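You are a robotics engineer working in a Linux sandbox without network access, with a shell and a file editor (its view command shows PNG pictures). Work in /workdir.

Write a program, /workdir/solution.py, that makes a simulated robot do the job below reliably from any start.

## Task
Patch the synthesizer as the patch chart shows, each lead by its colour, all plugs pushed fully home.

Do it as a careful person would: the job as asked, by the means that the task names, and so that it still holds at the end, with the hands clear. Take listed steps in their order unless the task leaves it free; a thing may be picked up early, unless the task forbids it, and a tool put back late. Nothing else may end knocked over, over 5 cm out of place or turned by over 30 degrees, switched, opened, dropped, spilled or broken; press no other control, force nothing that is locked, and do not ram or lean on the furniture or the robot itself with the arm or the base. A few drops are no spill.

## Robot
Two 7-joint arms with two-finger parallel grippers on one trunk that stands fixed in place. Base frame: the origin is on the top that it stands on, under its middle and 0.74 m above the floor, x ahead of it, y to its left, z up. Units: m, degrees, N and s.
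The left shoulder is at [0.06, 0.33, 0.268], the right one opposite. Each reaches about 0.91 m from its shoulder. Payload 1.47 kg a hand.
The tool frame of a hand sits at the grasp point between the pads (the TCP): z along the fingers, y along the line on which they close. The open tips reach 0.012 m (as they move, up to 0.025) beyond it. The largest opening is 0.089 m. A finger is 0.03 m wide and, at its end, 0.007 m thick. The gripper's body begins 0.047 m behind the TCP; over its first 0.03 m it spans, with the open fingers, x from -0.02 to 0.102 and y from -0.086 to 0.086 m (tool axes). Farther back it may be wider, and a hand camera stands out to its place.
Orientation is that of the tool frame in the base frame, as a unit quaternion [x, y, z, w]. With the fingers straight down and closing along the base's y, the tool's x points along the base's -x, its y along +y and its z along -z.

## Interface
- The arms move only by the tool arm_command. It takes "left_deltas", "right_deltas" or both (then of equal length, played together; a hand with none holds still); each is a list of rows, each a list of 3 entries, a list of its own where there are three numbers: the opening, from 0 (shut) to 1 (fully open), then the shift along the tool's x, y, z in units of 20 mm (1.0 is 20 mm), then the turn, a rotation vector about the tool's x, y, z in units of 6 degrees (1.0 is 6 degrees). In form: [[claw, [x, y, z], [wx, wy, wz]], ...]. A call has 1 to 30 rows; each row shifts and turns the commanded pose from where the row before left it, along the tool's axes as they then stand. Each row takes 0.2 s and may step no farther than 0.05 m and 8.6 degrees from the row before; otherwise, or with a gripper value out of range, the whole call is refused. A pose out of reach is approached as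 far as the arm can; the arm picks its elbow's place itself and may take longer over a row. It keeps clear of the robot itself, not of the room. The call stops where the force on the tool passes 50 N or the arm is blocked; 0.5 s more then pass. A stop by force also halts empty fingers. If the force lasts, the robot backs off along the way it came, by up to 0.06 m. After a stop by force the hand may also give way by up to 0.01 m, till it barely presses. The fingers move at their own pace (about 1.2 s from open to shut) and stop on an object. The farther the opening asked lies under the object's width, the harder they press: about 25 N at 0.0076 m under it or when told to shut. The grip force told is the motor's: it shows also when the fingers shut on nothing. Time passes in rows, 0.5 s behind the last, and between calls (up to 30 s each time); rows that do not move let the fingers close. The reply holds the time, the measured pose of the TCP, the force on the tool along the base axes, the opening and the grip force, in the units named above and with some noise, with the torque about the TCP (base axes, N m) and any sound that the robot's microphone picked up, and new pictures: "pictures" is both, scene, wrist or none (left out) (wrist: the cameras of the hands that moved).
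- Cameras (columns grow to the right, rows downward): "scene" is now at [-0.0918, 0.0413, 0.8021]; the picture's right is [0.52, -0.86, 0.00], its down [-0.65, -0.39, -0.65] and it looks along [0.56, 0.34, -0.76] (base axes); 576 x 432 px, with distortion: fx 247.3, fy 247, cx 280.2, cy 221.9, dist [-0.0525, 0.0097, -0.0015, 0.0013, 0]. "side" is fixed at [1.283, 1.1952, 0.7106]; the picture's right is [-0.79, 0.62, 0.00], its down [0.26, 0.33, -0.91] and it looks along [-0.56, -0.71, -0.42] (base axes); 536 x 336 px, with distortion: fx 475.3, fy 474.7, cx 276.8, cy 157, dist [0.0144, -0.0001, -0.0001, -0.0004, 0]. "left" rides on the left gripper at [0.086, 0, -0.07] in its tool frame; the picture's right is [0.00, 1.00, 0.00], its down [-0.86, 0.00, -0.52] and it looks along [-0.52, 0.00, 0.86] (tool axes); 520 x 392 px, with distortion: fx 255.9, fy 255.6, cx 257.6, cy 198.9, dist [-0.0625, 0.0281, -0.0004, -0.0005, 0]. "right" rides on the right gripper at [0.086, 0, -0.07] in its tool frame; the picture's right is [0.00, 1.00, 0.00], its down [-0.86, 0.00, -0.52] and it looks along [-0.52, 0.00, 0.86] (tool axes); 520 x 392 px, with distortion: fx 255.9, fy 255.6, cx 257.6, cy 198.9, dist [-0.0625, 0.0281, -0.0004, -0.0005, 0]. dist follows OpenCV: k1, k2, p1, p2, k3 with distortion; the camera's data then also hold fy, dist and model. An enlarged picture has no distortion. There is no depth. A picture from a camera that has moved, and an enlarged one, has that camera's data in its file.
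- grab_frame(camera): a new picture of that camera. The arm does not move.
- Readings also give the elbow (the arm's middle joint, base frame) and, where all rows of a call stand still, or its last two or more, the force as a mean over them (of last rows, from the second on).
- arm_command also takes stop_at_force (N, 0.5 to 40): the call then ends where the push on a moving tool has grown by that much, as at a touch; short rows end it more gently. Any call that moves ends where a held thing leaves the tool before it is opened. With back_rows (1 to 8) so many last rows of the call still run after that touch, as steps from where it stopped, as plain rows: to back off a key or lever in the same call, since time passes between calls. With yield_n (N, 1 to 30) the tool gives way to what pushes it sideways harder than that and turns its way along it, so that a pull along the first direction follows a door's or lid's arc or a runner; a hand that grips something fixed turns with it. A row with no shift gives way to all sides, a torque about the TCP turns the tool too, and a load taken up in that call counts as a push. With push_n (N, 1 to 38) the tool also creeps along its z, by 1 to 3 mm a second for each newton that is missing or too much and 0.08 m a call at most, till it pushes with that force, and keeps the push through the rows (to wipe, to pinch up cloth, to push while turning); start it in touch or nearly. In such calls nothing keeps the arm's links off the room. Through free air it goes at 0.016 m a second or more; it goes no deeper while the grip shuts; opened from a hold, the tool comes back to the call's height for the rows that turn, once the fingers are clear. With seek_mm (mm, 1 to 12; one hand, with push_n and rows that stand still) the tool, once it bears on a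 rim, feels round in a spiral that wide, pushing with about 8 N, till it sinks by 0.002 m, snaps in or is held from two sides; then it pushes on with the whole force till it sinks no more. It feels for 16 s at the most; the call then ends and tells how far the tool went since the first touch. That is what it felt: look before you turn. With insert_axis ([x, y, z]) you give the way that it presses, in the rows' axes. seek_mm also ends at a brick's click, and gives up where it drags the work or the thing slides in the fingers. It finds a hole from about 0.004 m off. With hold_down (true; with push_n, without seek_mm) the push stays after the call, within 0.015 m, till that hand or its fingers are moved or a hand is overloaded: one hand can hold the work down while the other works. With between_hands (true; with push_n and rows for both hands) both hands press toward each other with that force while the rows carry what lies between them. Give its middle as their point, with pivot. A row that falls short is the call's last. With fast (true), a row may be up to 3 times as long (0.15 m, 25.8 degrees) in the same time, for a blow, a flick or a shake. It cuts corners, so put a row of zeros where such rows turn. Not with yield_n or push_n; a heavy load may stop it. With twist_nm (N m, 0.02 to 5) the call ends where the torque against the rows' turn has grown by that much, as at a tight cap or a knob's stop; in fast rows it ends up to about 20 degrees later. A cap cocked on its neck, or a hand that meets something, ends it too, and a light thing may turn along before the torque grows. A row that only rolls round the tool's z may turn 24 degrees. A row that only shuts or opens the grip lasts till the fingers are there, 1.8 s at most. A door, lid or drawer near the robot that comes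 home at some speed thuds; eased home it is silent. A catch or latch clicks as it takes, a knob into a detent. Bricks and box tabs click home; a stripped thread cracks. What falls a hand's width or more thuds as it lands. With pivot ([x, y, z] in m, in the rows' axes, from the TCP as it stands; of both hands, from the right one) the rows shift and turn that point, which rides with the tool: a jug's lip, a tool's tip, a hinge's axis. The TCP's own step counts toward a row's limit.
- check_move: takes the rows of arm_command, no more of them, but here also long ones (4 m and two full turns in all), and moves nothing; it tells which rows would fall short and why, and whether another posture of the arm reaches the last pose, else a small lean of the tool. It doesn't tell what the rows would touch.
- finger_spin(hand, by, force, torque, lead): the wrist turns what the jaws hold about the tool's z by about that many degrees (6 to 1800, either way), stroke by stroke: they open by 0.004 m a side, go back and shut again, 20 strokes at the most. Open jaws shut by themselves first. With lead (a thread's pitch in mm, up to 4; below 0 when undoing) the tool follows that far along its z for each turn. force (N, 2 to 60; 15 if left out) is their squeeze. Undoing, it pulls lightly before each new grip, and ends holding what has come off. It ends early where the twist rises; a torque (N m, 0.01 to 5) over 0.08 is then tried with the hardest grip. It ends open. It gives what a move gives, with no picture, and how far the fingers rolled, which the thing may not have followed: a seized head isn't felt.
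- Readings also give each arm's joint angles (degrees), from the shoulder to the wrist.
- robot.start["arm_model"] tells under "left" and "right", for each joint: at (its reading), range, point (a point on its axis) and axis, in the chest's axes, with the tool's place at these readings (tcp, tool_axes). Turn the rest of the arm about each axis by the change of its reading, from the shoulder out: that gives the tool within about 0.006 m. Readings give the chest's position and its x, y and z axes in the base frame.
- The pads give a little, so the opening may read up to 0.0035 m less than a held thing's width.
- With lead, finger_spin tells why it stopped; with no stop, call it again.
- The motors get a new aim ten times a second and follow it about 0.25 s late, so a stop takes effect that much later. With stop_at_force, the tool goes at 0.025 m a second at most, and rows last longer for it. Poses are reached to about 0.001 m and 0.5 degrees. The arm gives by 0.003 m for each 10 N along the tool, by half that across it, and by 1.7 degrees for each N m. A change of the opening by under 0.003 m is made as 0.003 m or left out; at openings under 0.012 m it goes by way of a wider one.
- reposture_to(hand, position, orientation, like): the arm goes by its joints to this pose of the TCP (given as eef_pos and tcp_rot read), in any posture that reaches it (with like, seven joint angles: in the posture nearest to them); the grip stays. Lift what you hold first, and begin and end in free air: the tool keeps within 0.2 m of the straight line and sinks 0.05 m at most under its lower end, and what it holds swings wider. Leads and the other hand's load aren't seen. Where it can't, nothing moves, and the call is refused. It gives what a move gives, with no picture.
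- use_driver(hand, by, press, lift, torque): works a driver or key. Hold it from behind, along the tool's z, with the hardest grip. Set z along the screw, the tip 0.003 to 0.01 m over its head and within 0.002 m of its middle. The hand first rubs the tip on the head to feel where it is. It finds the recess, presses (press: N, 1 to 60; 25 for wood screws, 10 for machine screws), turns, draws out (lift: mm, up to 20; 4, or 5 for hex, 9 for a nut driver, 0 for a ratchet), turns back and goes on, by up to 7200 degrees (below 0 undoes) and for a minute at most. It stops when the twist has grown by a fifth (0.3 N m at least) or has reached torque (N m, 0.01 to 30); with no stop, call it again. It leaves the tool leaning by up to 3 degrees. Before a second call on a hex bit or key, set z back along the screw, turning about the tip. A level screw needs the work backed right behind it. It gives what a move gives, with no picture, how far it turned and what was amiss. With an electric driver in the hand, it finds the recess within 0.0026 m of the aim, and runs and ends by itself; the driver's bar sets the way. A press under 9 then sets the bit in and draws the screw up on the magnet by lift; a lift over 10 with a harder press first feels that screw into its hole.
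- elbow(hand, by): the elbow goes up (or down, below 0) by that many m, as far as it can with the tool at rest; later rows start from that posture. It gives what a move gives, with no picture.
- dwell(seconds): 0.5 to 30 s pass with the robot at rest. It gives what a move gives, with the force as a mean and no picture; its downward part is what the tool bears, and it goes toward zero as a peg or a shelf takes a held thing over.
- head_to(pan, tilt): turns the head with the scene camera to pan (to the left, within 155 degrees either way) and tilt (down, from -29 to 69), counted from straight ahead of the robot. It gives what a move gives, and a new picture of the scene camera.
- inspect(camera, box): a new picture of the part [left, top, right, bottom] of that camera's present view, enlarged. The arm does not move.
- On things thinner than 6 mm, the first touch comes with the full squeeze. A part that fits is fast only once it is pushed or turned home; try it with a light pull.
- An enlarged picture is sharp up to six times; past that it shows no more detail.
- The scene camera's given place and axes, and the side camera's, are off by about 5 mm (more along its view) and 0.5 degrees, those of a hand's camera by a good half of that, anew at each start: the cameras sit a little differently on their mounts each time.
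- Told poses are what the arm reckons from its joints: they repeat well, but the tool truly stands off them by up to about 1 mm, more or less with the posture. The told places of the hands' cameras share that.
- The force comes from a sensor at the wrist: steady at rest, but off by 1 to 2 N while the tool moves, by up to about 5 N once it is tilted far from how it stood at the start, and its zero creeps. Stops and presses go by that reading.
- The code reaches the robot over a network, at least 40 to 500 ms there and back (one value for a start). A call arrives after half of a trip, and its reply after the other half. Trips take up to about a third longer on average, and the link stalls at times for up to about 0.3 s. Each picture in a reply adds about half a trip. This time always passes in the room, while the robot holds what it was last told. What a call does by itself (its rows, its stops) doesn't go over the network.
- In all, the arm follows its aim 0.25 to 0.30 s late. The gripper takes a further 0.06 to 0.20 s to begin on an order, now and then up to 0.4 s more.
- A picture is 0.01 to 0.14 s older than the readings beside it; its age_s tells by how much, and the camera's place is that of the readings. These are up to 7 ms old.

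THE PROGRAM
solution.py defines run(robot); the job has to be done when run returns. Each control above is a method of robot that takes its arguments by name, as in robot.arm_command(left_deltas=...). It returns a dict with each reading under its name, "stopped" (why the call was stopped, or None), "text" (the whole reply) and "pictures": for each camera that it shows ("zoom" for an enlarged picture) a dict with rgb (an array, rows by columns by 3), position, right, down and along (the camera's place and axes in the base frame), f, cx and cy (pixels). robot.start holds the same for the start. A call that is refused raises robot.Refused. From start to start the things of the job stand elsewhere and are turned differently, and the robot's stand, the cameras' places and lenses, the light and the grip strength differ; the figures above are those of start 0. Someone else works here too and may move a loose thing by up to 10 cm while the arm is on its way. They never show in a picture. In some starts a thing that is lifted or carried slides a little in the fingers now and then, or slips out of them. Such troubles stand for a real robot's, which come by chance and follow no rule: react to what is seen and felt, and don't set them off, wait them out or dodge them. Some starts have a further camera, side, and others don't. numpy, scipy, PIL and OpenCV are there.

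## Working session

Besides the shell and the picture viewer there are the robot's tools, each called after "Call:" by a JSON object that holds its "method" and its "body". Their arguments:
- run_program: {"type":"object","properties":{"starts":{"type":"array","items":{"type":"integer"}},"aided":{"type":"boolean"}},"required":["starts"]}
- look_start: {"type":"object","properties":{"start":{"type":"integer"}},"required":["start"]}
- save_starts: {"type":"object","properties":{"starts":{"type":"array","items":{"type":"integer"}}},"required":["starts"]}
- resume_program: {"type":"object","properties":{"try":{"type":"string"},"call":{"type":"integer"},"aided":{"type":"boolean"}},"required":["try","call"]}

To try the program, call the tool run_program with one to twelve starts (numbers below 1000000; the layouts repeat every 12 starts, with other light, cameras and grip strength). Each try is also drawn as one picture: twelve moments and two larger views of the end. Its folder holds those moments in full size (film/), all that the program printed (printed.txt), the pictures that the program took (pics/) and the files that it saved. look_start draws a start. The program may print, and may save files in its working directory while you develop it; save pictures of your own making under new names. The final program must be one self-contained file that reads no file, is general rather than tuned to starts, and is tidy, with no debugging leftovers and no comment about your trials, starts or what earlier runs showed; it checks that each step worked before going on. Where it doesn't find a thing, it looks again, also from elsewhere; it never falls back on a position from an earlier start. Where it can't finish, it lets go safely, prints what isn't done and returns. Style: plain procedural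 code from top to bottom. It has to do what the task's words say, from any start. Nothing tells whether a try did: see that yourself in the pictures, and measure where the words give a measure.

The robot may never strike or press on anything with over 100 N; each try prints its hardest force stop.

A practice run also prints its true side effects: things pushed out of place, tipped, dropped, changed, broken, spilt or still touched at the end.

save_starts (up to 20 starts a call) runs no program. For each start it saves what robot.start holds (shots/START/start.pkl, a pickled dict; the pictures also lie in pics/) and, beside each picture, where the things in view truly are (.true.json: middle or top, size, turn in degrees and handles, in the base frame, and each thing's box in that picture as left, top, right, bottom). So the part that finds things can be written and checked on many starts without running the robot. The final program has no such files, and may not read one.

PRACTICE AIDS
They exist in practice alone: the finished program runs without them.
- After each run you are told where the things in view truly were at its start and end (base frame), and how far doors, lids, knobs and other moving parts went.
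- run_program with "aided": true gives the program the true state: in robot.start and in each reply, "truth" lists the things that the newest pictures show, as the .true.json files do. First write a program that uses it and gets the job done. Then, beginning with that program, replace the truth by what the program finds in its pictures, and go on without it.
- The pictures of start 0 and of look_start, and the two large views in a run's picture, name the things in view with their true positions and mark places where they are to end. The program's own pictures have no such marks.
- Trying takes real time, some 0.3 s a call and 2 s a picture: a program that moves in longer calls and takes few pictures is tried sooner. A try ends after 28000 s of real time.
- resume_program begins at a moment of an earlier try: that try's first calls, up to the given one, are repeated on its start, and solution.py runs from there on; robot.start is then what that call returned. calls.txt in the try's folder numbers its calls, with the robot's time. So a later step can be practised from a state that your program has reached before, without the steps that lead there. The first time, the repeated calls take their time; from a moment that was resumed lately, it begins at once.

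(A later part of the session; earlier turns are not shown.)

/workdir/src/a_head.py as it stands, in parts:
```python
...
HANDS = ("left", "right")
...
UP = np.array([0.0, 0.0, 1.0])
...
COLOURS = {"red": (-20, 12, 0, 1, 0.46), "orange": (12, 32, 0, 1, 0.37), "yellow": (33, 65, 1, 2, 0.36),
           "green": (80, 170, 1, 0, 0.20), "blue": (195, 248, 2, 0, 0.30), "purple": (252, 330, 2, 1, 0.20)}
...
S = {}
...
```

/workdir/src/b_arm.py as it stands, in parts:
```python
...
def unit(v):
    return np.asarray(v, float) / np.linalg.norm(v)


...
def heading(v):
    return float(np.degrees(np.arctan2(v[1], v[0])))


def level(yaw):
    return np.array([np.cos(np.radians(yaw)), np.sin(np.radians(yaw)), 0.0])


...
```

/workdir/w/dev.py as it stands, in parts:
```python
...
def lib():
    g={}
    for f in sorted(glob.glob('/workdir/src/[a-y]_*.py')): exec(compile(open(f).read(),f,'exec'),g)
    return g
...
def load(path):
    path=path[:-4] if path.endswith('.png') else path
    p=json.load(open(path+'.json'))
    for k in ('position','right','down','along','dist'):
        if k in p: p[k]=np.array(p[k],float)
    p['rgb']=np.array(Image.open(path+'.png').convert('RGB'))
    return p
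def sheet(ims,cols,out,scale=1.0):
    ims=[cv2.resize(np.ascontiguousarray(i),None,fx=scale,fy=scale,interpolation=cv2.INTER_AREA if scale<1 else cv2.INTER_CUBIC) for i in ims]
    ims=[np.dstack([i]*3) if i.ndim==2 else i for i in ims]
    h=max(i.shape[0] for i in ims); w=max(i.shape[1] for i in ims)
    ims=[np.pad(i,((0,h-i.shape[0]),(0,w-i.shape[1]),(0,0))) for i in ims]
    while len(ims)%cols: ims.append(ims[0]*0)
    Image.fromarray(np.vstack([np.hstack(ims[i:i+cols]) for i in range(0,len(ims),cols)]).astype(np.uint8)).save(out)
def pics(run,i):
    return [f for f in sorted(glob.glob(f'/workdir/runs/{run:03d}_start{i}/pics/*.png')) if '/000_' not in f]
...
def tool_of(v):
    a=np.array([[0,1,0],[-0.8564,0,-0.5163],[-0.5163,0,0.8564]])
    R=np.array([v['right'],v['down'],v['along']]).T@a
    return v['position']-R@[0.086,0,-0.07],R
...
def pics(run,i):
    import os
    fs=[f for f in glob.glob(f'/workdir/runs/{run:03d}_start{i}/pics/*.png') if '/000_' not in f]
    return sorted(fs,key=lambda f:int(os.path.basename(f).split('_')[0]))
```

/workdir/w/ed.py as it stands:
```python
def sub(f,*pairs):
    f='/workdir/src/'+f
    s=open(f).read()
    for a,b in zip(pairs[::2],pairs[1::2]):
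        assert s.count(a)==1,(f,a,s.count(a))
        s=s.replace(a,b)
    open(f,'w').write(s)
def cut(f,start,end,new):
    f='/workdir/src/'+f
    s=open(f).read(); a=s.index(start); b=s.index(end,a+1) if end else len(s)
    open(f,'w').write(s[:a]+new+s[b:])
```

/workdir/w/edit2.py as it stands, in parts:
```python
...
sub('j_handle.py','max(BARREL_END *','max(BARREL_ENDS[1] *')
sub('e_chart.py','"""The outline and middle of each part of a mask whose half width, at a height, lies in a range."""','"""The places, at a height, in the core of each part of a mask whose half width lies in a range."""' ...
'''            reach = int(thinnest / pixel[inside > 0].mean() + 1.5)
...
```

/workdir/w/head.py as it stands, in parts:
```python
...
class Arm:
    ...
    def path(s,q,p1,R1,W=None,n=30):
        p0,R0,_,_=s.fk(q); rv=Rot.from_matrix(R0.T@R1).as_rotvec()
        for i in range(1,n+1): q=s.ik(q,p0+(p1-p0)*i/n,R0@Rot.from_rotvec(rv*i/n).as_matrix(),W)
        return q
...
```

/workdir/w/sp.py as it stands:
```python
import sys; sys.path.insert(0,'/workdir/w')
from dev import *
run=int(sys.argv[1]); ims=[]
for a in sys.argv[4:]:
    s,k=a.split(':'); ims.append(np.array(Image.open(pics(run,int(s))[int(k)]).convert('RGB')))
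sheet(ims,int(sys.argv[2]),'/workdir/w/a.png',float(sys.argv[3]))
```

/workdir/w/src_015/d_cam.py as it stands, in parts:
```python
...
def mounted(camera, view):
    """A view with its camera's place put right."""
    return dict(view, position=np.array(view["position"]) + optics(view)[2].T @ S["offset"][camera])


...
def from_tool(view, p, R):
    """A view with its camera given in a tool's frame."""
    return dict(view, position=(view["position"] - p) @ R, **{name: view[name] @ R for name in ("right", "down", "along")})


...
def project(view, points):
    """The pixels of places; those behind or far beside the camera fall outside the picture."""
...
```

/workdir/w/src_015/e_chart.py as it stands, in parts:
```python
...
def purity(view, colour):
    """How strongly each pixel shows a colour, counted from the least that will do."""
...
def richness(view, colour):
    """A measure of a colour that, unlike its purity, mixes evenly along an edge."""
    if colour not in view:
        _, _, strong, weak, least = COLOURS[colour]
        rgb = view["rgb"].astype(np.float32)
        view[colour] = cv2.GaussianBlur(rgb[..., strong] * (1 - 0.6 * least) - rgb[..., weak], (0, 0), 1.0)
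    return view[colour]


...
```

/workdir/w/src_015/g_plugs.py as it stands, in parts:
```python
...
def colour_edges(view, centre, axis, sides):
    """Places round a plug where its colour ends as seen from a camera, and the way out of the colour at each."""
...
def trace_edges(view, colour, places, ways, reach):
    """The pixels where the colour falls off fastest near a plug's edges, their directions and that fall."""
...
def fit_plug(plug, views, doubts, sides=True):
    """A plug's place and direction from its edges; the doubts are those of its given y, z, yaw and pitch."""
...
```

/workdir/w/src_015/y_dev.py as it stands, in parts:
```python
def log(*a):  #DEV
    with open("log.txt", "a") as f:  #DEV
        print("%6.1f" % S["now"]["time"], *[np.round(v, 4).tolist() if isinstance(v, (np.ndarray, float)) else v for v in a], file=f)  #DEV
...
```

```bash
cd /workdir; f=runs/018_start112/log.txt; n=$(grep -n "#182 " $f | head -1 | cut -d: -f1); sed -n "$((n-12)),$((n+1))p" $f | grep -v twist | cut -c1-400; echo; n=$(grep -n "not seen clearly" $f | head -1 | cut -d: -f1); sed -n "$((n-14)),$((n))p" $f | cut -c1-170; echo; f=runs/018_start118/log.txt; n=$(grep -n "JOB green left 7" $f | head -1 | cut -d: -f1); sed -n "$((n+12)),$((n+32))p" $f | cut -c1-170; python3 w/rep.py 18 118 | sed -n 2,5p
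```

```text
 261.3    #178 arm L [0.3166, -0.0163, 0.0804] [37, 1, 14, 148, 87, 18, -117] F [-2.1, 0.9, 0.1] 0.0  
 261.3 push 11.2951 3.7452 [0.7865, 0.6322] [1.1, -0.3] 2.5664 [-0.2367, 0.285, 0.0225]
 262.4    #179 arm L [0.3166, -0.0163, 0.0804] [37, 1, 14, 148, 87, 18, -117] F [-4.3, 1.3, 0.8] 0.0  
 262.4 push 13.0023 3.2501 [0.6622, 0.7322] [1.2, -0.4] 4.7465 [-0.2367, 0.285, 0.0225]
 263.4    #180 arm L [0.3166, -0.0163, 0.0804] [37, 1, 14, 148, 87, 18, -117] F [-4.3, 1.1, 0.9] 0.0  
 263.4 push 14.7961 3.2412 [0.842, 0.5322] [1.0, -0.3] 4.7553 [-0.2367, 0.285, 0.0225]
 264.5    #181 arm L [0.3166, -0.0163, 0.0804] [37, 1, 14, 148, 87, 18, -117] F [-4.4, 1.2, 1.0] 0.0  
 264.5 push 16.8255 3.9872 [1.0395, 0.6322] [-0.2, 0.1] 4.8508 [-0.3615, 0.7406, 0.1369]
 266.4    #182 arm L [0.3166, -0.0163, 0.0805] [37, 1, 14, 148, 87, 18, -117] F [-0.3, 0.5, -0.5] 0.0 stopped in row 1 (right hand): the held thing left the tool; the commanded pose is now the measured one ['stopped in row 1 (right hand): the held thing left the tool; the commanded pose is now the measured one']
 266.4 push 17.7034 0.5173 [0.5799, 0.8322] [0.4, 0.5] 0.7859 [-0.2496, 0.8577, 0.3661]

 171.1 loose green [(0.366, 0.151, -84, 3.2)]
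 171.1 loose blue [(0.319, 0.148, 91, 3.5), (0.318, 0.185, 89, 3.5)]
 171.1 loose purple [(-0.001, 0.072, 90, 3.5), (-0.005, 0.109, 90, 3.5)]
 171.1 JOB green left 7 (0.0, False) 0.0 [0.5898, 0.0761, 0.013] None
 171.1 route left 0.032 0
 179.0    #125 rep L [0.556, 0.065, 0.1481] [49, 23, -24, 101, 11, 57, -60] F [0.0, 0.0, 0.5] 0.0208  
 180.3    #126 arm L [0.5561, 0.0655, 0.148] [49, 23, -24, 101, 11, 57, -60] F [-0.1, 0.1, 0.2] 0.0267  
 180.3    #127 grab_frame left pic 29
 180.3    #128 inspect left pic 30
 182.8    #129 arm L [0.5915, 0.0722, 0.0826] [44, 34, -22, 96, 15, 51, -62] F [0.2, 0.3, -0.1] 0.0267  
 182.8    #130 grab_frame left pic 31
 182.8    #131 inspect left pic 32
 182.8 aim [0.5902, 0.0758, 0.0177] -71.2669 pitch -1.2568 0.6296 crowded
 182.8 rest [0.5902, 0.0746, 0.0191] -72.5018 pitch 0.562 0.5185
 182.8 SETBACK the green plug is not seen clearly

 152.4    #127 arm L [0.5901, 0.0701, 0.0825] [44, 34, -22, 96, 16, 52, -74] F [-0.2, 0.1, -0.1] 0.0208  
 153.5    #128 arm L [0.5893, 0.0673, 0.0642] [44, 36, -21, 97, 16, 50, -74] F [0.0, -0.1, 0.1] 0.0203  
 155.5    #129 arm L [0.5896, 0.0673, 0.0393] [43, 38, -20, 98, 17, 46, -75] F [0.1, 0.0, -0.1] 0.0203  
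 156.8    #130 arm L [0.5894, 0.067, 0.0392] [43, 38, -20, 98, 17, 46, -75] F [0.1, 0.0, -0.1] 0.0136  
 156.8    #131 inspect left pic 33
 156.8 held [-5.8565, -0.0, 19.9239] -0.4648 0.4615 1.0638 was [-5.9722, 0.0, 19.9252] -0.8645
 162.2    #132 arm L [0.5894, 0.067, 0.1558] [46, 28, -24, 93, 13, 60, -72] F [-0.1, 0.1, -0.5] 0.0136  
 167.9    #133 arm L [0.5857, -0.0551, 0.1543] [59, 46, -36, 70, 27, 72, 21] F [-0.4, 0.4, -0.3] 0.0141  
 167.9 route left 0.032 0
 169.0    #134 rep L [0.585, -0.0562, 0.1554] [49, 42, -19, 70, 14, 70, 27] F [-0.1, 0.1, -0.3] 0.0141  
 174.7    #135 arm L [0.5846, -0.055, 0.0394] [48, 49, -17, 77, 16, 56, 26] F [-0.5, 0.3, 0.7] 0.0136 stopped in row 22 (left hand): the force on the tool changed by as m
 175.8    #136 arm L [0.584, -0.0554, 0.0392] [48, 49, -17, 77, 15, 55, 26] F [0.1, 0.1, 0.0] 0.0208  
 177.2    #137 arm L [0.5839, -0.0548, 0.0684] [48, 47, -17, 76, 15, 59, 27] F [-0.1, 0.1, 0.0] 0.0203  
 178.7    #138 arm L [0.5843, -0.0546, 0.1709] [47, 40, -18, 69, 12, 71, 28] F [-0.4, 0.1, -0.1] 0.0203  
 178.7 route left 0.0785 0
 180.3    #139 rep L [0.561, 0.2451, 0.3564] [42, 1, -29, 96, -8, 77, 17] F [0.0, 0.2, 0.0] 0.0203  
 182.7    #140 rep L [0.4205, 0.4594, 0.2997] [47, -34, -51, 122, -26, 81, 5] F [-0.1, 0.1, 0.0] 0.0203  
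 182.7    #141 grab_frame scene pic 34
 182.7    #142 inspect scene pic 35
 182.7 case [13.9721, 12.9944, -2.0, -0.29, 0.041]
 182.7    #143 inspect scene pic 36
  40 gre l5 z18.9 p1/1.1 h(-5.2 20.1 -0.8) h(-4.5 20.1 -0.3) H6.2(-0.8 -0.1) snap0.8 pk12 seat0.4
 140 gre l7 z19.0 p1 CR/1.3 h(-5.9 19.9 -0.5)
 183 gre r7 z18.4 p-1/-0.5 h(-4.4 20.0 1.4) h(-4.9 20.0 1.2) H7.2(0.1 0.8) snap-0.8 pk14 seat-0.5
 272 blu l3 z17.7 p0/1.2 h(-5.2 19.7 -0.5) h(-4.3 19.7 -0.8) H7.6(-0.9 -0.6) snap1.5 pk21 seat0.9
```

```bash
cd /workdir; python3 w/sp.py 18 4 0.72 112:30 112:32 118:32 118:33; f=runs/018_start112/log.txt; n=$(grep -n "#182 " $f | head -1 | cut -d: -f1); sed -n "$((n+1)),$((n+6))p" $f | cut -c1-170; grep -n " arm R " $f | sed -n '1,0p'; grep -n "#16[5-9] \|#17[0-4] " $f | cut -c1-150
```

```text
 266.4 push 17.7034 0.5173 [0.5799, 0.8322] [0.4, 0.5] 0.7859 [-0.2496, 0.8577, 0.3661]
 266.4 SETBACK a hand was stopped while the plug went in
 268.0    #183 arm R [0.4768, -0.0577, 0.069] [48, 18, -15, 122, 6, 39, 26] F [-0.6, 0.0, -0.2] 0.0215  
 269.6    #184 arm R [0.4764, -0.0579, 0.0992] [49, 15, -16, 121, 5, 43, 27] F [-0.4, -0.1, -0.2] 0.0215  
 270.7    #185 arm L [0.3082, -0.0158, 0.0802] [38, 0, 15, 149, 89, 18, -118] F [0.5, 0.4, -0.7] 0.0  
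 272.1    #186 arm L [0.308, -0.0162, 0.1902] [34, -19, 15, 151, 56, 30, -83] F [0.1, 0.4, -0.5] 0.0  
24:  22.9    #15 arm R [0.4199, -0.46, 0.3004] [46, -35, -51, 122, -27, 81, 4] F [-0.1, -0.3, 0.2] 0.0887  
322: 241.7    #165 arm R [0.4938, -0.0581, 0.0686] [46, 21, -15, 118, 8, 41, 23] F [-0.2, 0.0, -0.2] 0.0135  
324: 242.8    #166 arm R [0.4927, -0.057, 0.0682] [47, 21, -15, 118, 8, 41, 23] F [-0.2, -0.2, -0.2] 0.0135  
326: 243.8    #167 arm R [0.4917, -0.0571, 0.0685] [47, 21, -15, 118, 8, 41, 23] F [0.0, -0.1, -0.1] 0.0135  
328: 244.9    #168 arm R [0.4898, -0.0573, 0.0678] [47, 21, -15, 118, 8, 41, 23] F [0.5, 1.6, 0.9] 0.0135  
331: 246.0    #169 arm R [0.4882, -0.0575, 0.0679] [47, 21, -15, 118, 8, 41, 24] F [0.3, 1.5, 0.1] 0.0135  
335: 247.8    #170 arm L [0.4199, 0.4602, 0.3002] [46, -34, -51, 122, -26, 82, 4] F [0.2, 0.1, -0.3] 0.0  
337: 249.7    #171 rep L [0.4049, 0.1304, 0.292] [40, -27, -18, 136, 14, 56, -39] F [0.6, 0.0, -0.2] 0.0  
338: 251.6    #172 rep L [0.3044, -0.0163, 0.1896] [33, -19, 16, 151, 57, 30, -83] F [0.4, 0.2, -0.9] 0.0  
339: 252.9    #173 arm L [0.3048, -0.0146, 0.1352] [37, -10, 14, 152, 70, 23, -98] F [0.5, 0.2, -0.1] 0.0  
340: 255.9    #174 arm L [0.3043, -0.0168, 0.0797] [38, 0, 15, 149, 90, 18, -118] F [0.5, 0.4, -0.8] 0.0  
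```

View /workdir/w/a.png

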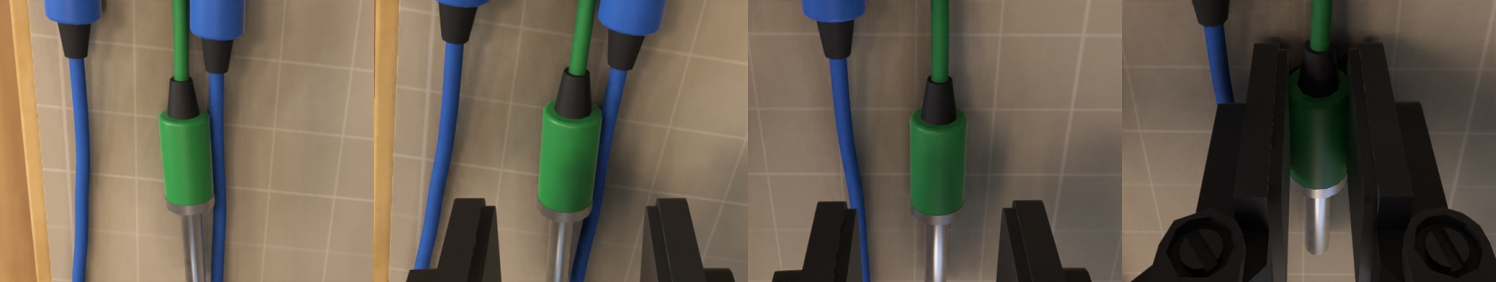

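```bash
cd /workdir; cat > w/t44.py <<'E'
import sys; sys.path.insert(0,'w')
from dev import *
g=lib(); g['log']=lambda *a: 0; globals().update(g)
def show(plug,view,sides):
    pl,ways=colour_edges(view,plug['centre'],plug['axis'],sides)
    px,w,f=trace_edges(view,plug['colour'],pl,ways,0.0017)
    print(plug['centre'],round(heading(plug['axis']),1),round(np.degrees(plug['axis'][2]),1),'match',round(plug['match'],2)); print(' falls',f.round(1)); print(' miss',(plug['misses']*1e3).round(1))
    im=view['rgb'].copy()
    for a,b in zip(project(view,pl),px): cv2.circle(im,tuple(int(round(v)) for v in a),2,(255,0,0),-1); cv2.circle(im,tuple(int(round(v)) for v in b),1,(255,255,0),-1)
    return im
P=pics(18,112); far,near=load(P[30]),load(P[32])
for v in (far,near): pass
pl=dict(colour='green',centre=np.array([0.5902,0.0746,0.0191]),axis=level(-72.5))
ims=[show(fit_plug(pl,[near],(1.0,0.00005,5.0,4.0)),near,True)]
pl=dict(colour='green',centre=np.array([0.5902,0.0746,0.0191]),axis=level(-80))
ims.append(show(fit_plug(pl,[near],(1.0,0.00005,15.0,4.0)),near,True))
v=load(pics(18,118)[33]); v=from_tool(v,*tool_of(v))
pl=dict(colour='green',centre=np.array([-0.00597,0,0.0199]),axis=unit([1,0,-0.015]))
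ims.append(show(fit_plug(pl,[v],(0.00001,0.0002,0.01,2.0),sides=False),v,False))
sheet(ims,3,'w/a.png',1.0)
E
python3 w/t44.py
```

```text
[0.5917 0.0741 0.0191] -72.9 1.3 match 0.52
 falls [11.8  9.7  8.2  5.4  0.1 10.5 11.5 12.3 11.4 10.7  0.   1.4  5.7  4.9  4.3  5.4  3.7  4.1  4.1  4.3 -0.1  0.8  5.6 17.6 19.4 19.6 20.1]
 miss [-0.3 -0.   0.3  0.8 -0.  -0.5 -0.2  0.1  0.4  0.7  0.   0.1 -0.1 -0.  -0.6 -1.1  1.5  1.1  0.6 -0.1 -0.  -1.9 -1.7 -1.5 -1.  -0.4  0.1]
[0.5929 0.075  0.0191] -81.6 -1.3 match 0.67
 falls [15.1 14.2 12.4  9.5  8.  11.9 12.3 12.7 11.4 10.3 11.  11.7 11.4  3.   3.1  3.6  4.1  4.2  4.   4.1 19.5 19.9 19.3 19.2 19.5 20.3 20.5]
 miss [-0.6 -0.   0.6  1.4  0.  -0.1  0.   0.1  0.1  0.1 -0.   0.2  0.1 -2.8 -3.  -3.   0.1  0.1  0.  -0.2  0.   0.3  0.  -0.1 -0.1 -0.   0.1]
[-0.0056  0.      0.0199] 0.0 3.7 match 0.31
 falls [2.4 7.  7.7 8.1 4.3 0.7 2.4 2.9 3.  2.8 0.4 0.8 5.3]
 miss [ 1.1  0.6 -0.  -0.7 -1.1  0.  -0.6  0.1  0.8  1.2  0.  -0.   0.2]
```

View /workdir/w/a.png

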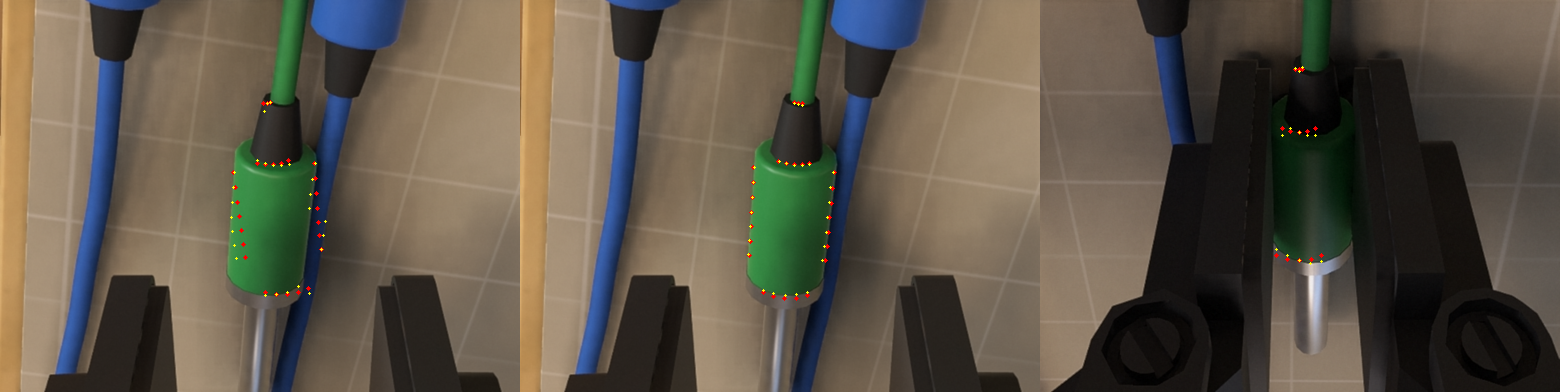

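```bash
cd /workdir; python3 - <<'E'
import sys; sys.path.insert(0,'w')
from ed import sub,cut
sub('e_chart.py','''        view[colour] = cv2.GaussianBlur(rgb[..., strong] * (1 - 0.6 * least) - rgb[..., weak], (0, 0), 1.0)
''','''        rich = rgb[..., strong] * (1 - 0.6 * least) - rgb[..., weak]
        foreign = np.any([purity(view, other) > 0.06 for other in COLOURS if other != colour], axis=0)
        view[colour] = cv2.GaussianBlur(np.where(foreign, np.minimum(rich, 0), rich), (0, 0), 1.0)
''')
E
grep "offset left" runs/018_start118/log.txt; python3 - <<'E'
import re
s=open('/workdir/w/t44.py').read()
off=re.findall(r'offset left (\[.*\])',open('/workdir/runs/018_start118/log.txt').read())[0]
s=s.replace("v=from_tool(v,*tool_of(v))","T=tool_of(v); S['offset']={'left':np.array(%s)}; v=from_tool(mounted('left',v),*T)"%off)
open('/workdir/w/t44.py','w').write(s)
E
python3 w/t44.py; grep -h " held " runs/018*/log.txt | python3 -c "
import sys,re,numpy as np
m=[float(l.split(']')[1].split()[1]) for l in sys.stdin]; print(np.unique(np.round(m,2),return_counts=True))"
```

```text
  19.2 offset left [-0.0035, 0.0024, 0.0069]
[0.5931 0.0745 0.0191] -82.8 1.6 match 1.0
 falls [14.4 14.  12.5  9.9  8.2 11.9 12.2 12.4 11.2  9.9 11.3 11.6 10.3  3.2  3.6  3.8  4.6  4.4  4.3  4.5 19.3 19.4 19.1 19.4 19.7 20.3 20.4]
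 miss [ 0.   0.1  0.  -0.  -0.1 -0.1 -0.  -0.  -0.1 -0.1 -0.1 -0.1 -0.1  0.1  0.   0.1  0.1  0.1  0.1  0.1  0.1  0.1  0.1  0.1  0.1  0.1  0.1]
[0.5931 0.0745 0.0191] -82.8 1.6 match 1.0
 falls [14.4 13.9 12.5  9.9  8.2 11.9 12.2 12.3 11.2  9.9 11.3 11.6 10.2  3.2  3.6  3.8  4.6  4.4  4.4  4.5 19.3 19.4 19.1 19.3 19.7 20.2 20.4]
 miss [-0.   0.   0.  -0.  -0.  -0.1 -0.  -0.1 -0.1 -0.1 -0.1 -0.1 -0.1  0.1  0.1  0.1  0.1  0.2  0.2  0.   0.1  0.1  0.1  0.1  0.1  0.1  0.1]
[-0.0064 -0.      0.0199] -0.0 -0.5 match 0.69
 falls [7.7 7.5 6.3 5.  4.5 2.8 3.  2.8 2.8 1.9 6.1 4.5 2.4]
 miss [-0.8 -0.4  0.   0.4  0.9  0.7  0.3 -0.  -0.6 -1.  -0.3  0.1  0.5]Traceback (most recent call last):
  File "<string>", line 3, in <module>
    m=[float(l.split(']')[1].split()[1]) for l in sys.stdin]; print(np.unique(np.round(m,2),return_counts=True))
       ~~~~~^^^^^^^^^^^^^^^^^^^^^^^^^^^^
ValueError: could not convert string to float: '1,'
```

View /workdir/w/a.png

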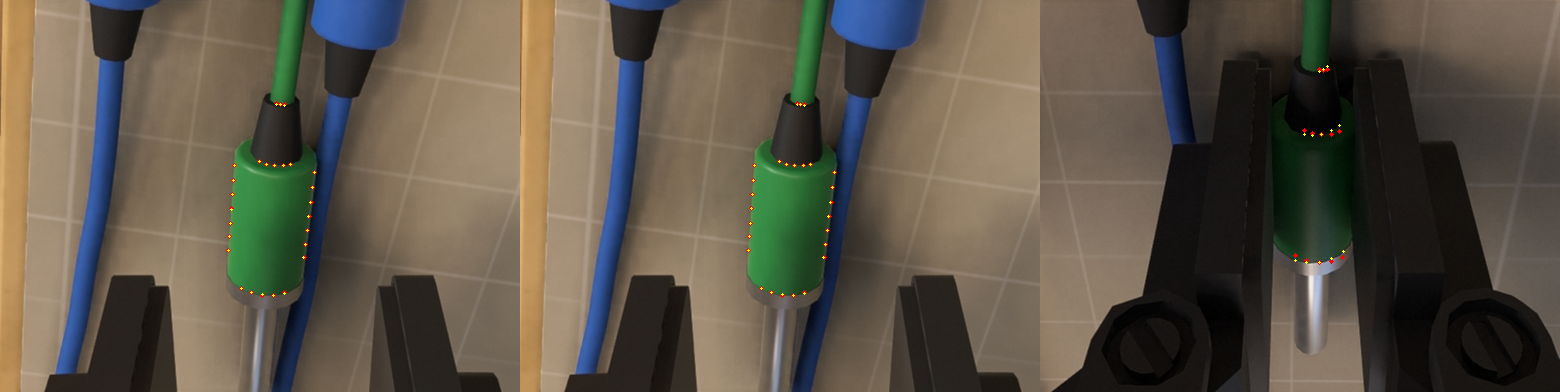

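```bash
cd /workdir; cat > w/t45.py <<'E'
import sys,re; sys.path.insert(0,'w')
from dev import *
g=lib(); g['log']=lambda *a: 0; globals().update(g)
num=lambda s:[float(v) for v in re.findall(r'-?\d+\.?\d*(?:e-?\d+)?',s)]
run=int(sys.argv[1])
for s in map(int,sys.argv[2].split(',')):
    L=open(f'runs/{run:03d}_start{s}/log.txt').read().split('\n'); P=pics(run,s); S['offset']={}; res={h:[] for h in HANDS}; holes={h:[] for h in HANDS}
    for k,l in enumerate(L):
        w=l.split()
        if len(w)<2: continue
        if w[1]=='offset' and 'None' not in l: S['offset'][w[2]]=np.array(num(l.split(w[2])[1]))
        if w[1]=='JOB': colour=w[2]
        if w[1]=='HOLE': holes[w[3]].append(num(l.split('depth')[1])[2:4])
        if w[1]=='held':
            _,_,_,hand,_,n=L[k-1].split(); v=load(P[int(n)]); T=tool_of(v); v=from_tool(mounted(hand,v),*T); a=num(l)[1:]
            pl=dict(colour=colour,centre=np.array(a[:3])/1e3,axis=level(0)*np.cos(np.radians(a[3]))+UP*np.sin(np.radians(a[3])))
            f=fit_plug(pl,[v],(0.001,0.0002,0.01,2.0),sides=False)
            res[hand].append((f['centre'][1]*1e3,f['match'],a[4]))
    for h in HANDS:
        r=np.array(res[h]); H=np.array(holes[h])
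        print(s,h[0],(S['offset'][h]*1e3).round(1),'y %.2f +- %.2f'%(r[:,0].mean(),r[:,0].std()),'match min %.2f (was %.2f)'%(r[:,1].min(),r[:,2].min()),'hole',H.mean(0).round(2),H.std(0).round(2))
E
python3 w/t45.py 18 108,109,110,111,112,113,114,118
```

```text
108 l [0.6 3.  6.3] y -0.14 +- 0.01 match min 0.92 (was 0.54) hole [-0.32 -0.16] [0.22 0.35]
108 r [-5.1 -0.5 -1.2] y -0.07 +- 0.01 match min 1.00 (was 1.00) hole [-0.06 -0.12] [0.18 0.17]
109 l [0.9 2.6 3.4] y 0.12 +- 0.01 match min 1.00 (was 0.69) hole [0.12 0.14] [0.15 0.22]
109 r [-0.8  3.3  3. ] y 0.00 +- 0.01 match min 1.00 (was 1.00) hole [0.28 0.26] [0.17 0.18]
110 l [-1.9 -0.9  1. ] y -0.14 +- 0.01 match min 1.00 (was 0.69) hole [-0.08  0.17] [0.17 0.22]
110 r [ 1.1 -0.6 -0.6] y -0.02 +- 0.02 match min 1.00 (was 1.00) hole [0.06 0.33] [0.11 0.21]
111 l [2.2 2.7 3.6] y -0.13 +- 0.01 match min 1.00 (was 0.85) hole [-0.18  0.08] [0.18 0.23]
111 r [-0.9 -1.7 -0.3] y -0.05 +- 0.01 match min 1.00 (was 1.00) hole [-0.03  0.5 ] [0.08 0.2 ]
112 l [ 1.4  0.6 -0.8] y 0.13 +- 0.01 match min 1.00 (was 0.77) hole [-0.22 -0.01] [0.15 0.21]
112 r [-0.8  0.4  2. ] y 0.12 +- 0.07 match min 1.00 (was 0.69) hole [0.56 0.1 ] [0.22 0.42]
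113 l [ -2.2  -0.3 -10.1] y -0.09 +- 0.01 match min 1.00 (was 0.77) hole [0.18 0.36] [0.16 0.16]
113 r [-2.7 -2.   8.6] y 0.16 +- 0.00 match min 1.00 (was 1.00) hole [0.15 0.39] [0.18 0.19]
114 l [ 0.6  2.7 -0.4] y 0.07 +- 0.01 match min 1.00 (was 0.77) hole [-0.24  0.19] [0.19 0.2 ]
114 r [-1.7  1.   2.4] y -0.12 +- 0.01 match min 1.00 (was 1.00) hole [-0.07  0.57] [0.13 0.3 ]
118 l [-3.5  2.4  6.9] y -0.12 +- 0.00 match min 0.77 (was 0.46) hole [-0.71 -0.03] [0.33 0.34]
118 r [-1.1 -0.4 -0.1] y 0.07 +- 0.02 match min 1.00 (was 1.00) hole [0.22 0.38] [0.16 0.32]
```

```bash
cd /workdir && ls && ls src && wc -l src/* && cat build.py
```

```text
build.py
pics
runs
shots
solution.py
src
start0
w
a_head.py
b_arm.py
c_move.py
d_cam.py
e_chart.py
f_panel.py
g_plugs.py
h_survey.py
i_plan.py
j_handle.py
y_dev.py
z_main.py
   84 src/a_head.py
  201 src/b_arm.py
  132 src/c_move.py
   87 src/d_cam.py
   95 src/e_chart.py
  101 src/f_panel.py
  143 src/g_plugs.py
  152 src/h_survey.py
  138 src/i_plan.py
  327 src/j_handle.py
   15 src/y_dev.py
   95 src/z_main.py
 1570 total
import sys,glob,re
main=sys.argv[1] if len(sys.argv)>1 and sys.argv[1].endswith('.py') else 'src/z_main.py'
text=''.join(open(f).read() for f in sorted(glob.glob('src/[a-y]_*.py')))+open(main).read()
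if 'final' in sys.argv:
    text=''.join(l for l in text.splitlines(True) if '#DEV' not in l)
    text=re.sub(r'\n{4,}','\n\n\n',text).rstrip()+'\n'
compile(text,'solution.py','exec')
open('solution.py','w').write(text); print(len(text.splitlines()),'lines')
```

```bash
cd /workdir && cat src/a_head.py src/b_arm.py
```

```text
"""Patch the synthesizer as its patch chart shows.

A hand camera reads the chart and finds the jacks. Each lead is then taken
plug by plug: one hand sets the plug in its jack and pushes it home while the
other one braces the synthesizer from behind. Lengths are in metres, angles in
degrees and forces in newtons.
"""
import cv2
import numpy as np
from scipy.ndimage import gaussian_filter1d
from scipy.optimize import least_squares
from scipy.spatial.transform import Rotation

HANDS = ("left", "right")
SIDE = {"left": 1.0, "right": -1.0}
OTHER = {"left": "right", "right": "left"}
UP = np.array([0.0, 0.0, 1.0])
STILL = [0.0, 0.0, 0.0]

# The hand, with balls (x, y, z and radius) that fill its body, and the foot of its arm.
FULL_OPENING = 0.089
FINGER_TIP = 0.025
FINGER_THICKNESS = 0.007
FINGER_CORNER = (0.015, 0.0444, 0.0101)
HAND_BALLS = np.array([[0.0, 0.0, -0.085, 0.042], [0.0, 0.0, -0.14, 0.042], [0.0, 0.0, -0.22, 0.052],
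                       [0.086, 0.0, -0.07, 0.025]])
FOOT_RADIUS = 0.065
LEAST_CLEARANCE = 0.016

# The synthesizer. Places on it are given along the row of jacks, out from the panel and up.
JACKS = 14
PITCH = 0.034
JACK_HEIGHT = 0.048
CASE_DEPTH = 0.110
KNOB_HEIGHT = 0.098
KNOB_ROWS = (-0.045, -0.085)
MAT_HEIGHT = 0.012
BRACE_HEIGHT = 0.094

# The chart, from the middle of its row of dots.
DOT_HEIGHT = 0.19
CHART_MARGIN = 0.2
CHART_WIDTH = 0.42
CHART_SLOPE = (0.135, -0.267)
CHART_TOP = (-0.036, 0.077)

# A plug, along its axis from the middle of its barrel; the cable leaves on the plus side.
BARREL_RADIUS = 0.0068
BARREL_ENDS = (-0.0129, 0.01245)
SLEEVE_RADII = (0.0045, 0.003)
SLEEVE_END = 0.0224
CABLE_RADIUS = 0.002
COLLAR = -0.0155
PIN_TIP = -0.0455
LYING_HEIGHTS = (0.007, MAT_HEIGHT + 0.007)

# The grip on a plug: the opening before and after it, and the TCP behind and above the barrel's middle.
GRIP_OPENING = 0.027
RELEASE_OPENING = 0.021
GRIP_BACK = 0.0055
GRIP_DEPTH = 0.020

# The ways to take a plug, the best first: the hand's roll round the plug, and whether the wrist is folded under.
GRIPS = ((0.0, False), (7.0, False), (-7.0, False), (13.0, False), (-13.0, False), (0.0, True))

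# A lead that hangs by one plug: how far behind the TCP the other one hangs, and the way that lays it down
# stretched out, as distances from the place where that plug comes to lie and heights of the TCP.
HANG_BEHIND = 0.062
LAYING_WAY = ((-0.05, 0.44), (-0.05, 0.39), (0.10, 0.30), (0.20, 0.18))
CARRY_HEIGHT = 0.155

# For each colour: its range of hues, the channel that is strong in it, the one that is weak, and
# by what share of the brightness they differ at least.
COLOURS = {"red": (-20, 12, 0, 1, 0.46), "orange": (12, 32, 0, 1, 0.37), "yellow": (33, 65, 1, 2, 0.36),
           "green": (80, 170, 1, 0, 0.20), "blue": (195, 248, 2, 0, 0.30), "purple": (252, 330, 2, 1, 0.20)}

# What is known so far: the last readings, the arms, the chart, the panel and the leads.
S = {}


class Setback(Exception):
    """A step did not work out and has to be tried anew."""


# ---------------------------------------------------------------- arm geometry

def unit(v):
    return np.asarray(v, float) / np.linalg.norm(v)


def wrap(angle):
    return (angle + 180.0) % 360.0 - 180.0


def heading(v):
    return float(np.degrees(np.arctan2(v[1], v[0])))


def level(yaw):
    return np.array([np.cos(np.radians(yaw)), np.sin(np.radians(yaw)), 0.0])


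def turn(vector):
    """The matrix of a rotation vector given in degrees."""
    return cv2.Rodrigues(np.radians(np.asarray(vector, float)))[0]


def turn_between(start, end):
    """The rotation vector, in degrees and in the axes of start, that leads to end."""
    return Rotation.from_matrix(start.T @ end).as_rotvec(degrees=True)


def tool_down(yaw, tilt=0.0, roll=0.0):
    """Fingers down, the camera's side toward yaw; tilt swings them away from it, roll to its left."""
    return turn([0, 0, yaw]) @ np.diag([1.0, -1.0, -1.0]) @ turn([roll, 0, 0]) @ turn([0, -tilt, 0])


def load_arm(start, hand):
    model = start["arm_model"][hand]
    chest = np.array(start["chest position"])
    return {"at": np.array(model["at"]), "range": np.array(model["range"]),
            "points": np.array(model["point"]) + chest,
            "axes": np.array([unit(a) for a in model["axis"]]),
            "tcp": np.array(model["tcp"]) + chest,
            "tool": Rotation.from_matrix(np.array(model["tool_axes"]).T).as_matrix(),
            "flipped": model["at"][0] < -30.0}


def forward(hand, joints):
    """The tool's place and axes, and a point on and the direction of each joint's axis."""
    arm = S["arms"][hand]
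    R, shift, points, axes = np.eye(3), np.zeros(3), [], []
    for point, axis, angle in zip(arm["points"], arm["axes"], joints - arm["at"]):
        points.append(R @ point + shift)
        axes.append(R @ axis)
        step = turn(axis * angle)
        shift = shift + R @ (point - step @ point)
        R = R @ step
    return R @ arm["tcp"] + shift, R @ arm["tool"], np.array(points), np.array(axes)


def settle(hand, joints, p, R, first=0):
    """Joint angles for a pose by least motion of the joints from `first` on, or None."""
    joints = np.array(joints, float)
    for _ in range(25):
        here, now, points, axes = forward(hand, joints)
        error = np.r_[p - here, 0.3 * Rotation.from_matrix(R @ now.T).as_rotvec()]
        if np.abs(error).max() < 2e-4:
            return joints
        J = np.vstack([np.cross(axes, here - points).T, 0.3 * axes.T])[:, first:]
        step = np.degrees(J.T @ np.linalg.solve(J @ J.T + 2e-5 * np.eye(6), error))
        joints[first:] += step / max(1.0, np.abs(step).max() / 20.0)
    return None


def within_range(hand, joints):
    arm = S["arms"][hand]
    margins = np.minimum(joints - arm["range"][:, 0], arm["range"][:, 1] - joints)
    return bool(margins.min() > 6.0 and 40.0 < joints[3] < (163.0 if arm["flipped"] else 173.0))


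def follow(hand, joints, p, R):
    """The posture that straight rows from a posture to a pose end in, or None."""
    start, turned = forward(hand, joints)[:2]
    vector = turn_between(turned, R)
    steps = int(1 + max(np.linalg.norm(p - start) / 0.04, np.linalg.norm(vector) / 12.0))
    for share in np.arange(1, steps + 1) / steps:
        joints = settle(hand, joints, start + (p - start) * share, turned @ turn(vector * share))
        if joints is None or not within_range(hand, joints):
            return None
    return joints


def postures(hand, p, R, folded=False):
    """Elbow-up postures for a pose, the most usual first; near the shoulder the wrist can also be folded under."""
    arm = S["arms"][hand]
    offset = p - 0.25 * R[:, 2] - arm["points"][0]
    reach, bearing = np.linalg.norm(offset), -SIDE[hand] * heading(offset)
    if reach > (0.36 if folded else 0.72):
        return
    seeds = [(10.0, 105.0, 0.0, 60.0)] if reach > 0.36 else [(-20.0, 155.0, -20.0, 35.0)]
    if folded:
        seeds = [(-5.0, 155.0, 160.0, -25.0), (-5.0, 155.0, -160.0, -25.0)]
    for shoulder in (50.0, 42.0, 60.0, 34.0, 70.0, 82.0, 100.0, 20.0, 118.0, 135.0):
        for lean, elbow, twist, wrist in seeds:
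            joints = np.array([shoulder, lean, bearing - shoulder, elbow, twist, wrist, 0.0])
            joints[6] = SIDE[hand] * wrap(heading(R[:, 0]) - heading(forward(hand, joints)[1][:, 0]))
            joints = settle(hand, joints, p, R, first=1)
            if joints is None or (joints[5] < 0.0) != folded:
                continue
            if arm["flipped"]:
                joints[:3] = joints[0] - 180.0, -joints[1], joints[2] + 180.0
            joints[[4, 6]] = wrap(joints[[4, 6]])
            if within_range(hand, joints) and forward(hand, joints)[2][3][2] > 0.33:
                yield joints


def arm_balls(hand, joints):
    """Rows of x, y, z and radius that roughly fill the arm and, last, the hand's body."""
    p, R, points, axes = forward(hand, joints)
    upper, bulge = -SIDE[hand] * axes[2], -SIDE[hand] * axes[1]
    balls = [np.r_[points[1] + upper * s, 0.053] for s in (0.06, 0.11, 0.16, 0.22, 0.28)]
    balls += [np.r_[points[1] + bulge * b + upper * s, 0.066]
              for b, s in ((0.09, 0.0), (0.09, 0.05), (0.09, 0.105), (0.045, 0.13))]
    balls += [np.r_[points[3] + (points[5] - points[3]) * s, 0.065] for s in (0, 0.25, 0.5, 0.75, 1)]
    return np.vstack([balls, np.c_[p + HAND_BALLS[:, :3] @ R.T, HAND_BALLS[:, 3]]])


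def clearance(hand, joints):
    """How far a posture keeps from the other arm, from its own foot and from the chart."""
    balls = arm_balls(hand, joints)
    others = arm_balls(OTHER[hand], joints_now(OTHER[hand]))
    gaps = [(np.linalg.norm(balls[:, None, :3] - others[:, :3], axis=2) - balls[:, 3:] - others[:, 3]).min()]
    away = balls[-len(HAND_BALLS):, :3] - S["arms"][hand]["points"][0]
    away[:, 2] = np.maximum(away[:, 2], 0.0)
    gaps.append((np.linalg.norm(away, axis=1) - HAND_BALLS[:, 3]).min() - FOOT_RADIUS)
    if "chart" in S:
        corner, across, slope = S["chart"]
        away = balls[:, :3] - corner
        for side in (across, slope):
            away -= np.clip(away @ side / (side @ side), 0, 1)[:, None] * side
        gaps.append((np.linalg.norm(away, axis=1) - balls[:, 3]).min())
    return float(min(gaps))


def lowest_point(hand, joints):
    balls = arm_balls(hand, joints)
    return min((balls[:, 2] - balls[:, 3]).min(), forward(hand, joints)[0][2] - FINGER_TIP)


def way_clearance(hand, start, end, floor, least):
    """How far a swing keeps from all that and above a floor; the count ends once it is under some least value."""
    steps = int(2 + np.abs(end - start).max() / 8.0)
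    clear = 1.0
    for share in sorted(np.arange(1, steps + 1) / steps, key=lambda share: abs(share - 0.5)):
        joints = start + (end - start) * share
        clear = min(clear, clearance(hand, joints), lowest_point(hand, joints) - floor)
        if clear < least:
            break
    return clear


def route(hand, end):
    """The postures that an arm can swing through to a posture, by a detour where it is tight; or None."""
    start = joints_now(hand)
    floor = min(KNOB_HEIGHT + 0.017, lowest_point(hand, start) - 0.012, lowest_point(hand, end) - 0.012)
    best, widest = None, min(clearance(hand, start) - 0.003, 0.0)
    chance = np.random.default_rng(0)
    for trial in range(150):
        between = start + (end - start) * (chance.uniform(0.0, 1.0, 7) if trial else 0.5)
        between += chance.normal(0.0, 0.15 * trial, 7)
        if trial == 0 or within_range(hand, between):
            clear = way_clearance(hand, between, end, floor, widest)
            clear = clear if clear < widest else min(clear, way_clearance(hand, start, between, floor, widest))
            if clear > widest:
                best, widest = [between, end] if trial else [end], clear + 0.002
        if widest > 0.010:
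            break
    log("route", hand, widest, trial)  #DEV
    return best


def best_posture(hand, p, R, onward=None, folded=False):
    """A posture for a pose that keeps well clear, also at a pose that it goes on to in a line; or None."""
    best, widest = None, LEAST_CLEARANCE
    for joints in postures(hand, np.asarray(p, float), R, folded):
        last = joints if onward is None else follow(hand, joints, *onward)
        clear = 0.0 if last is None else min(clearance(hand, joints), clearance(hand, last))
        if clear > 0.03:
            return joints
        if clear > widest:
            best, widest = joints, clear
    return best


def leaning_posture(hand, p, yaw):
    """A posture for a place with the fingers down, or swung outward no more than it takes; or None."""
    hinge = unit(np.cross(p - S["arms"][hand]["points"][0], UP))
    for lean in (0.0, 15.0, 30.0, 45.0, 60.0):
        joints = best_posture(hand, p, turn(hinge * lean) @ tool_down(yaw))
        if joints is not None:
            return joints
    return None
```

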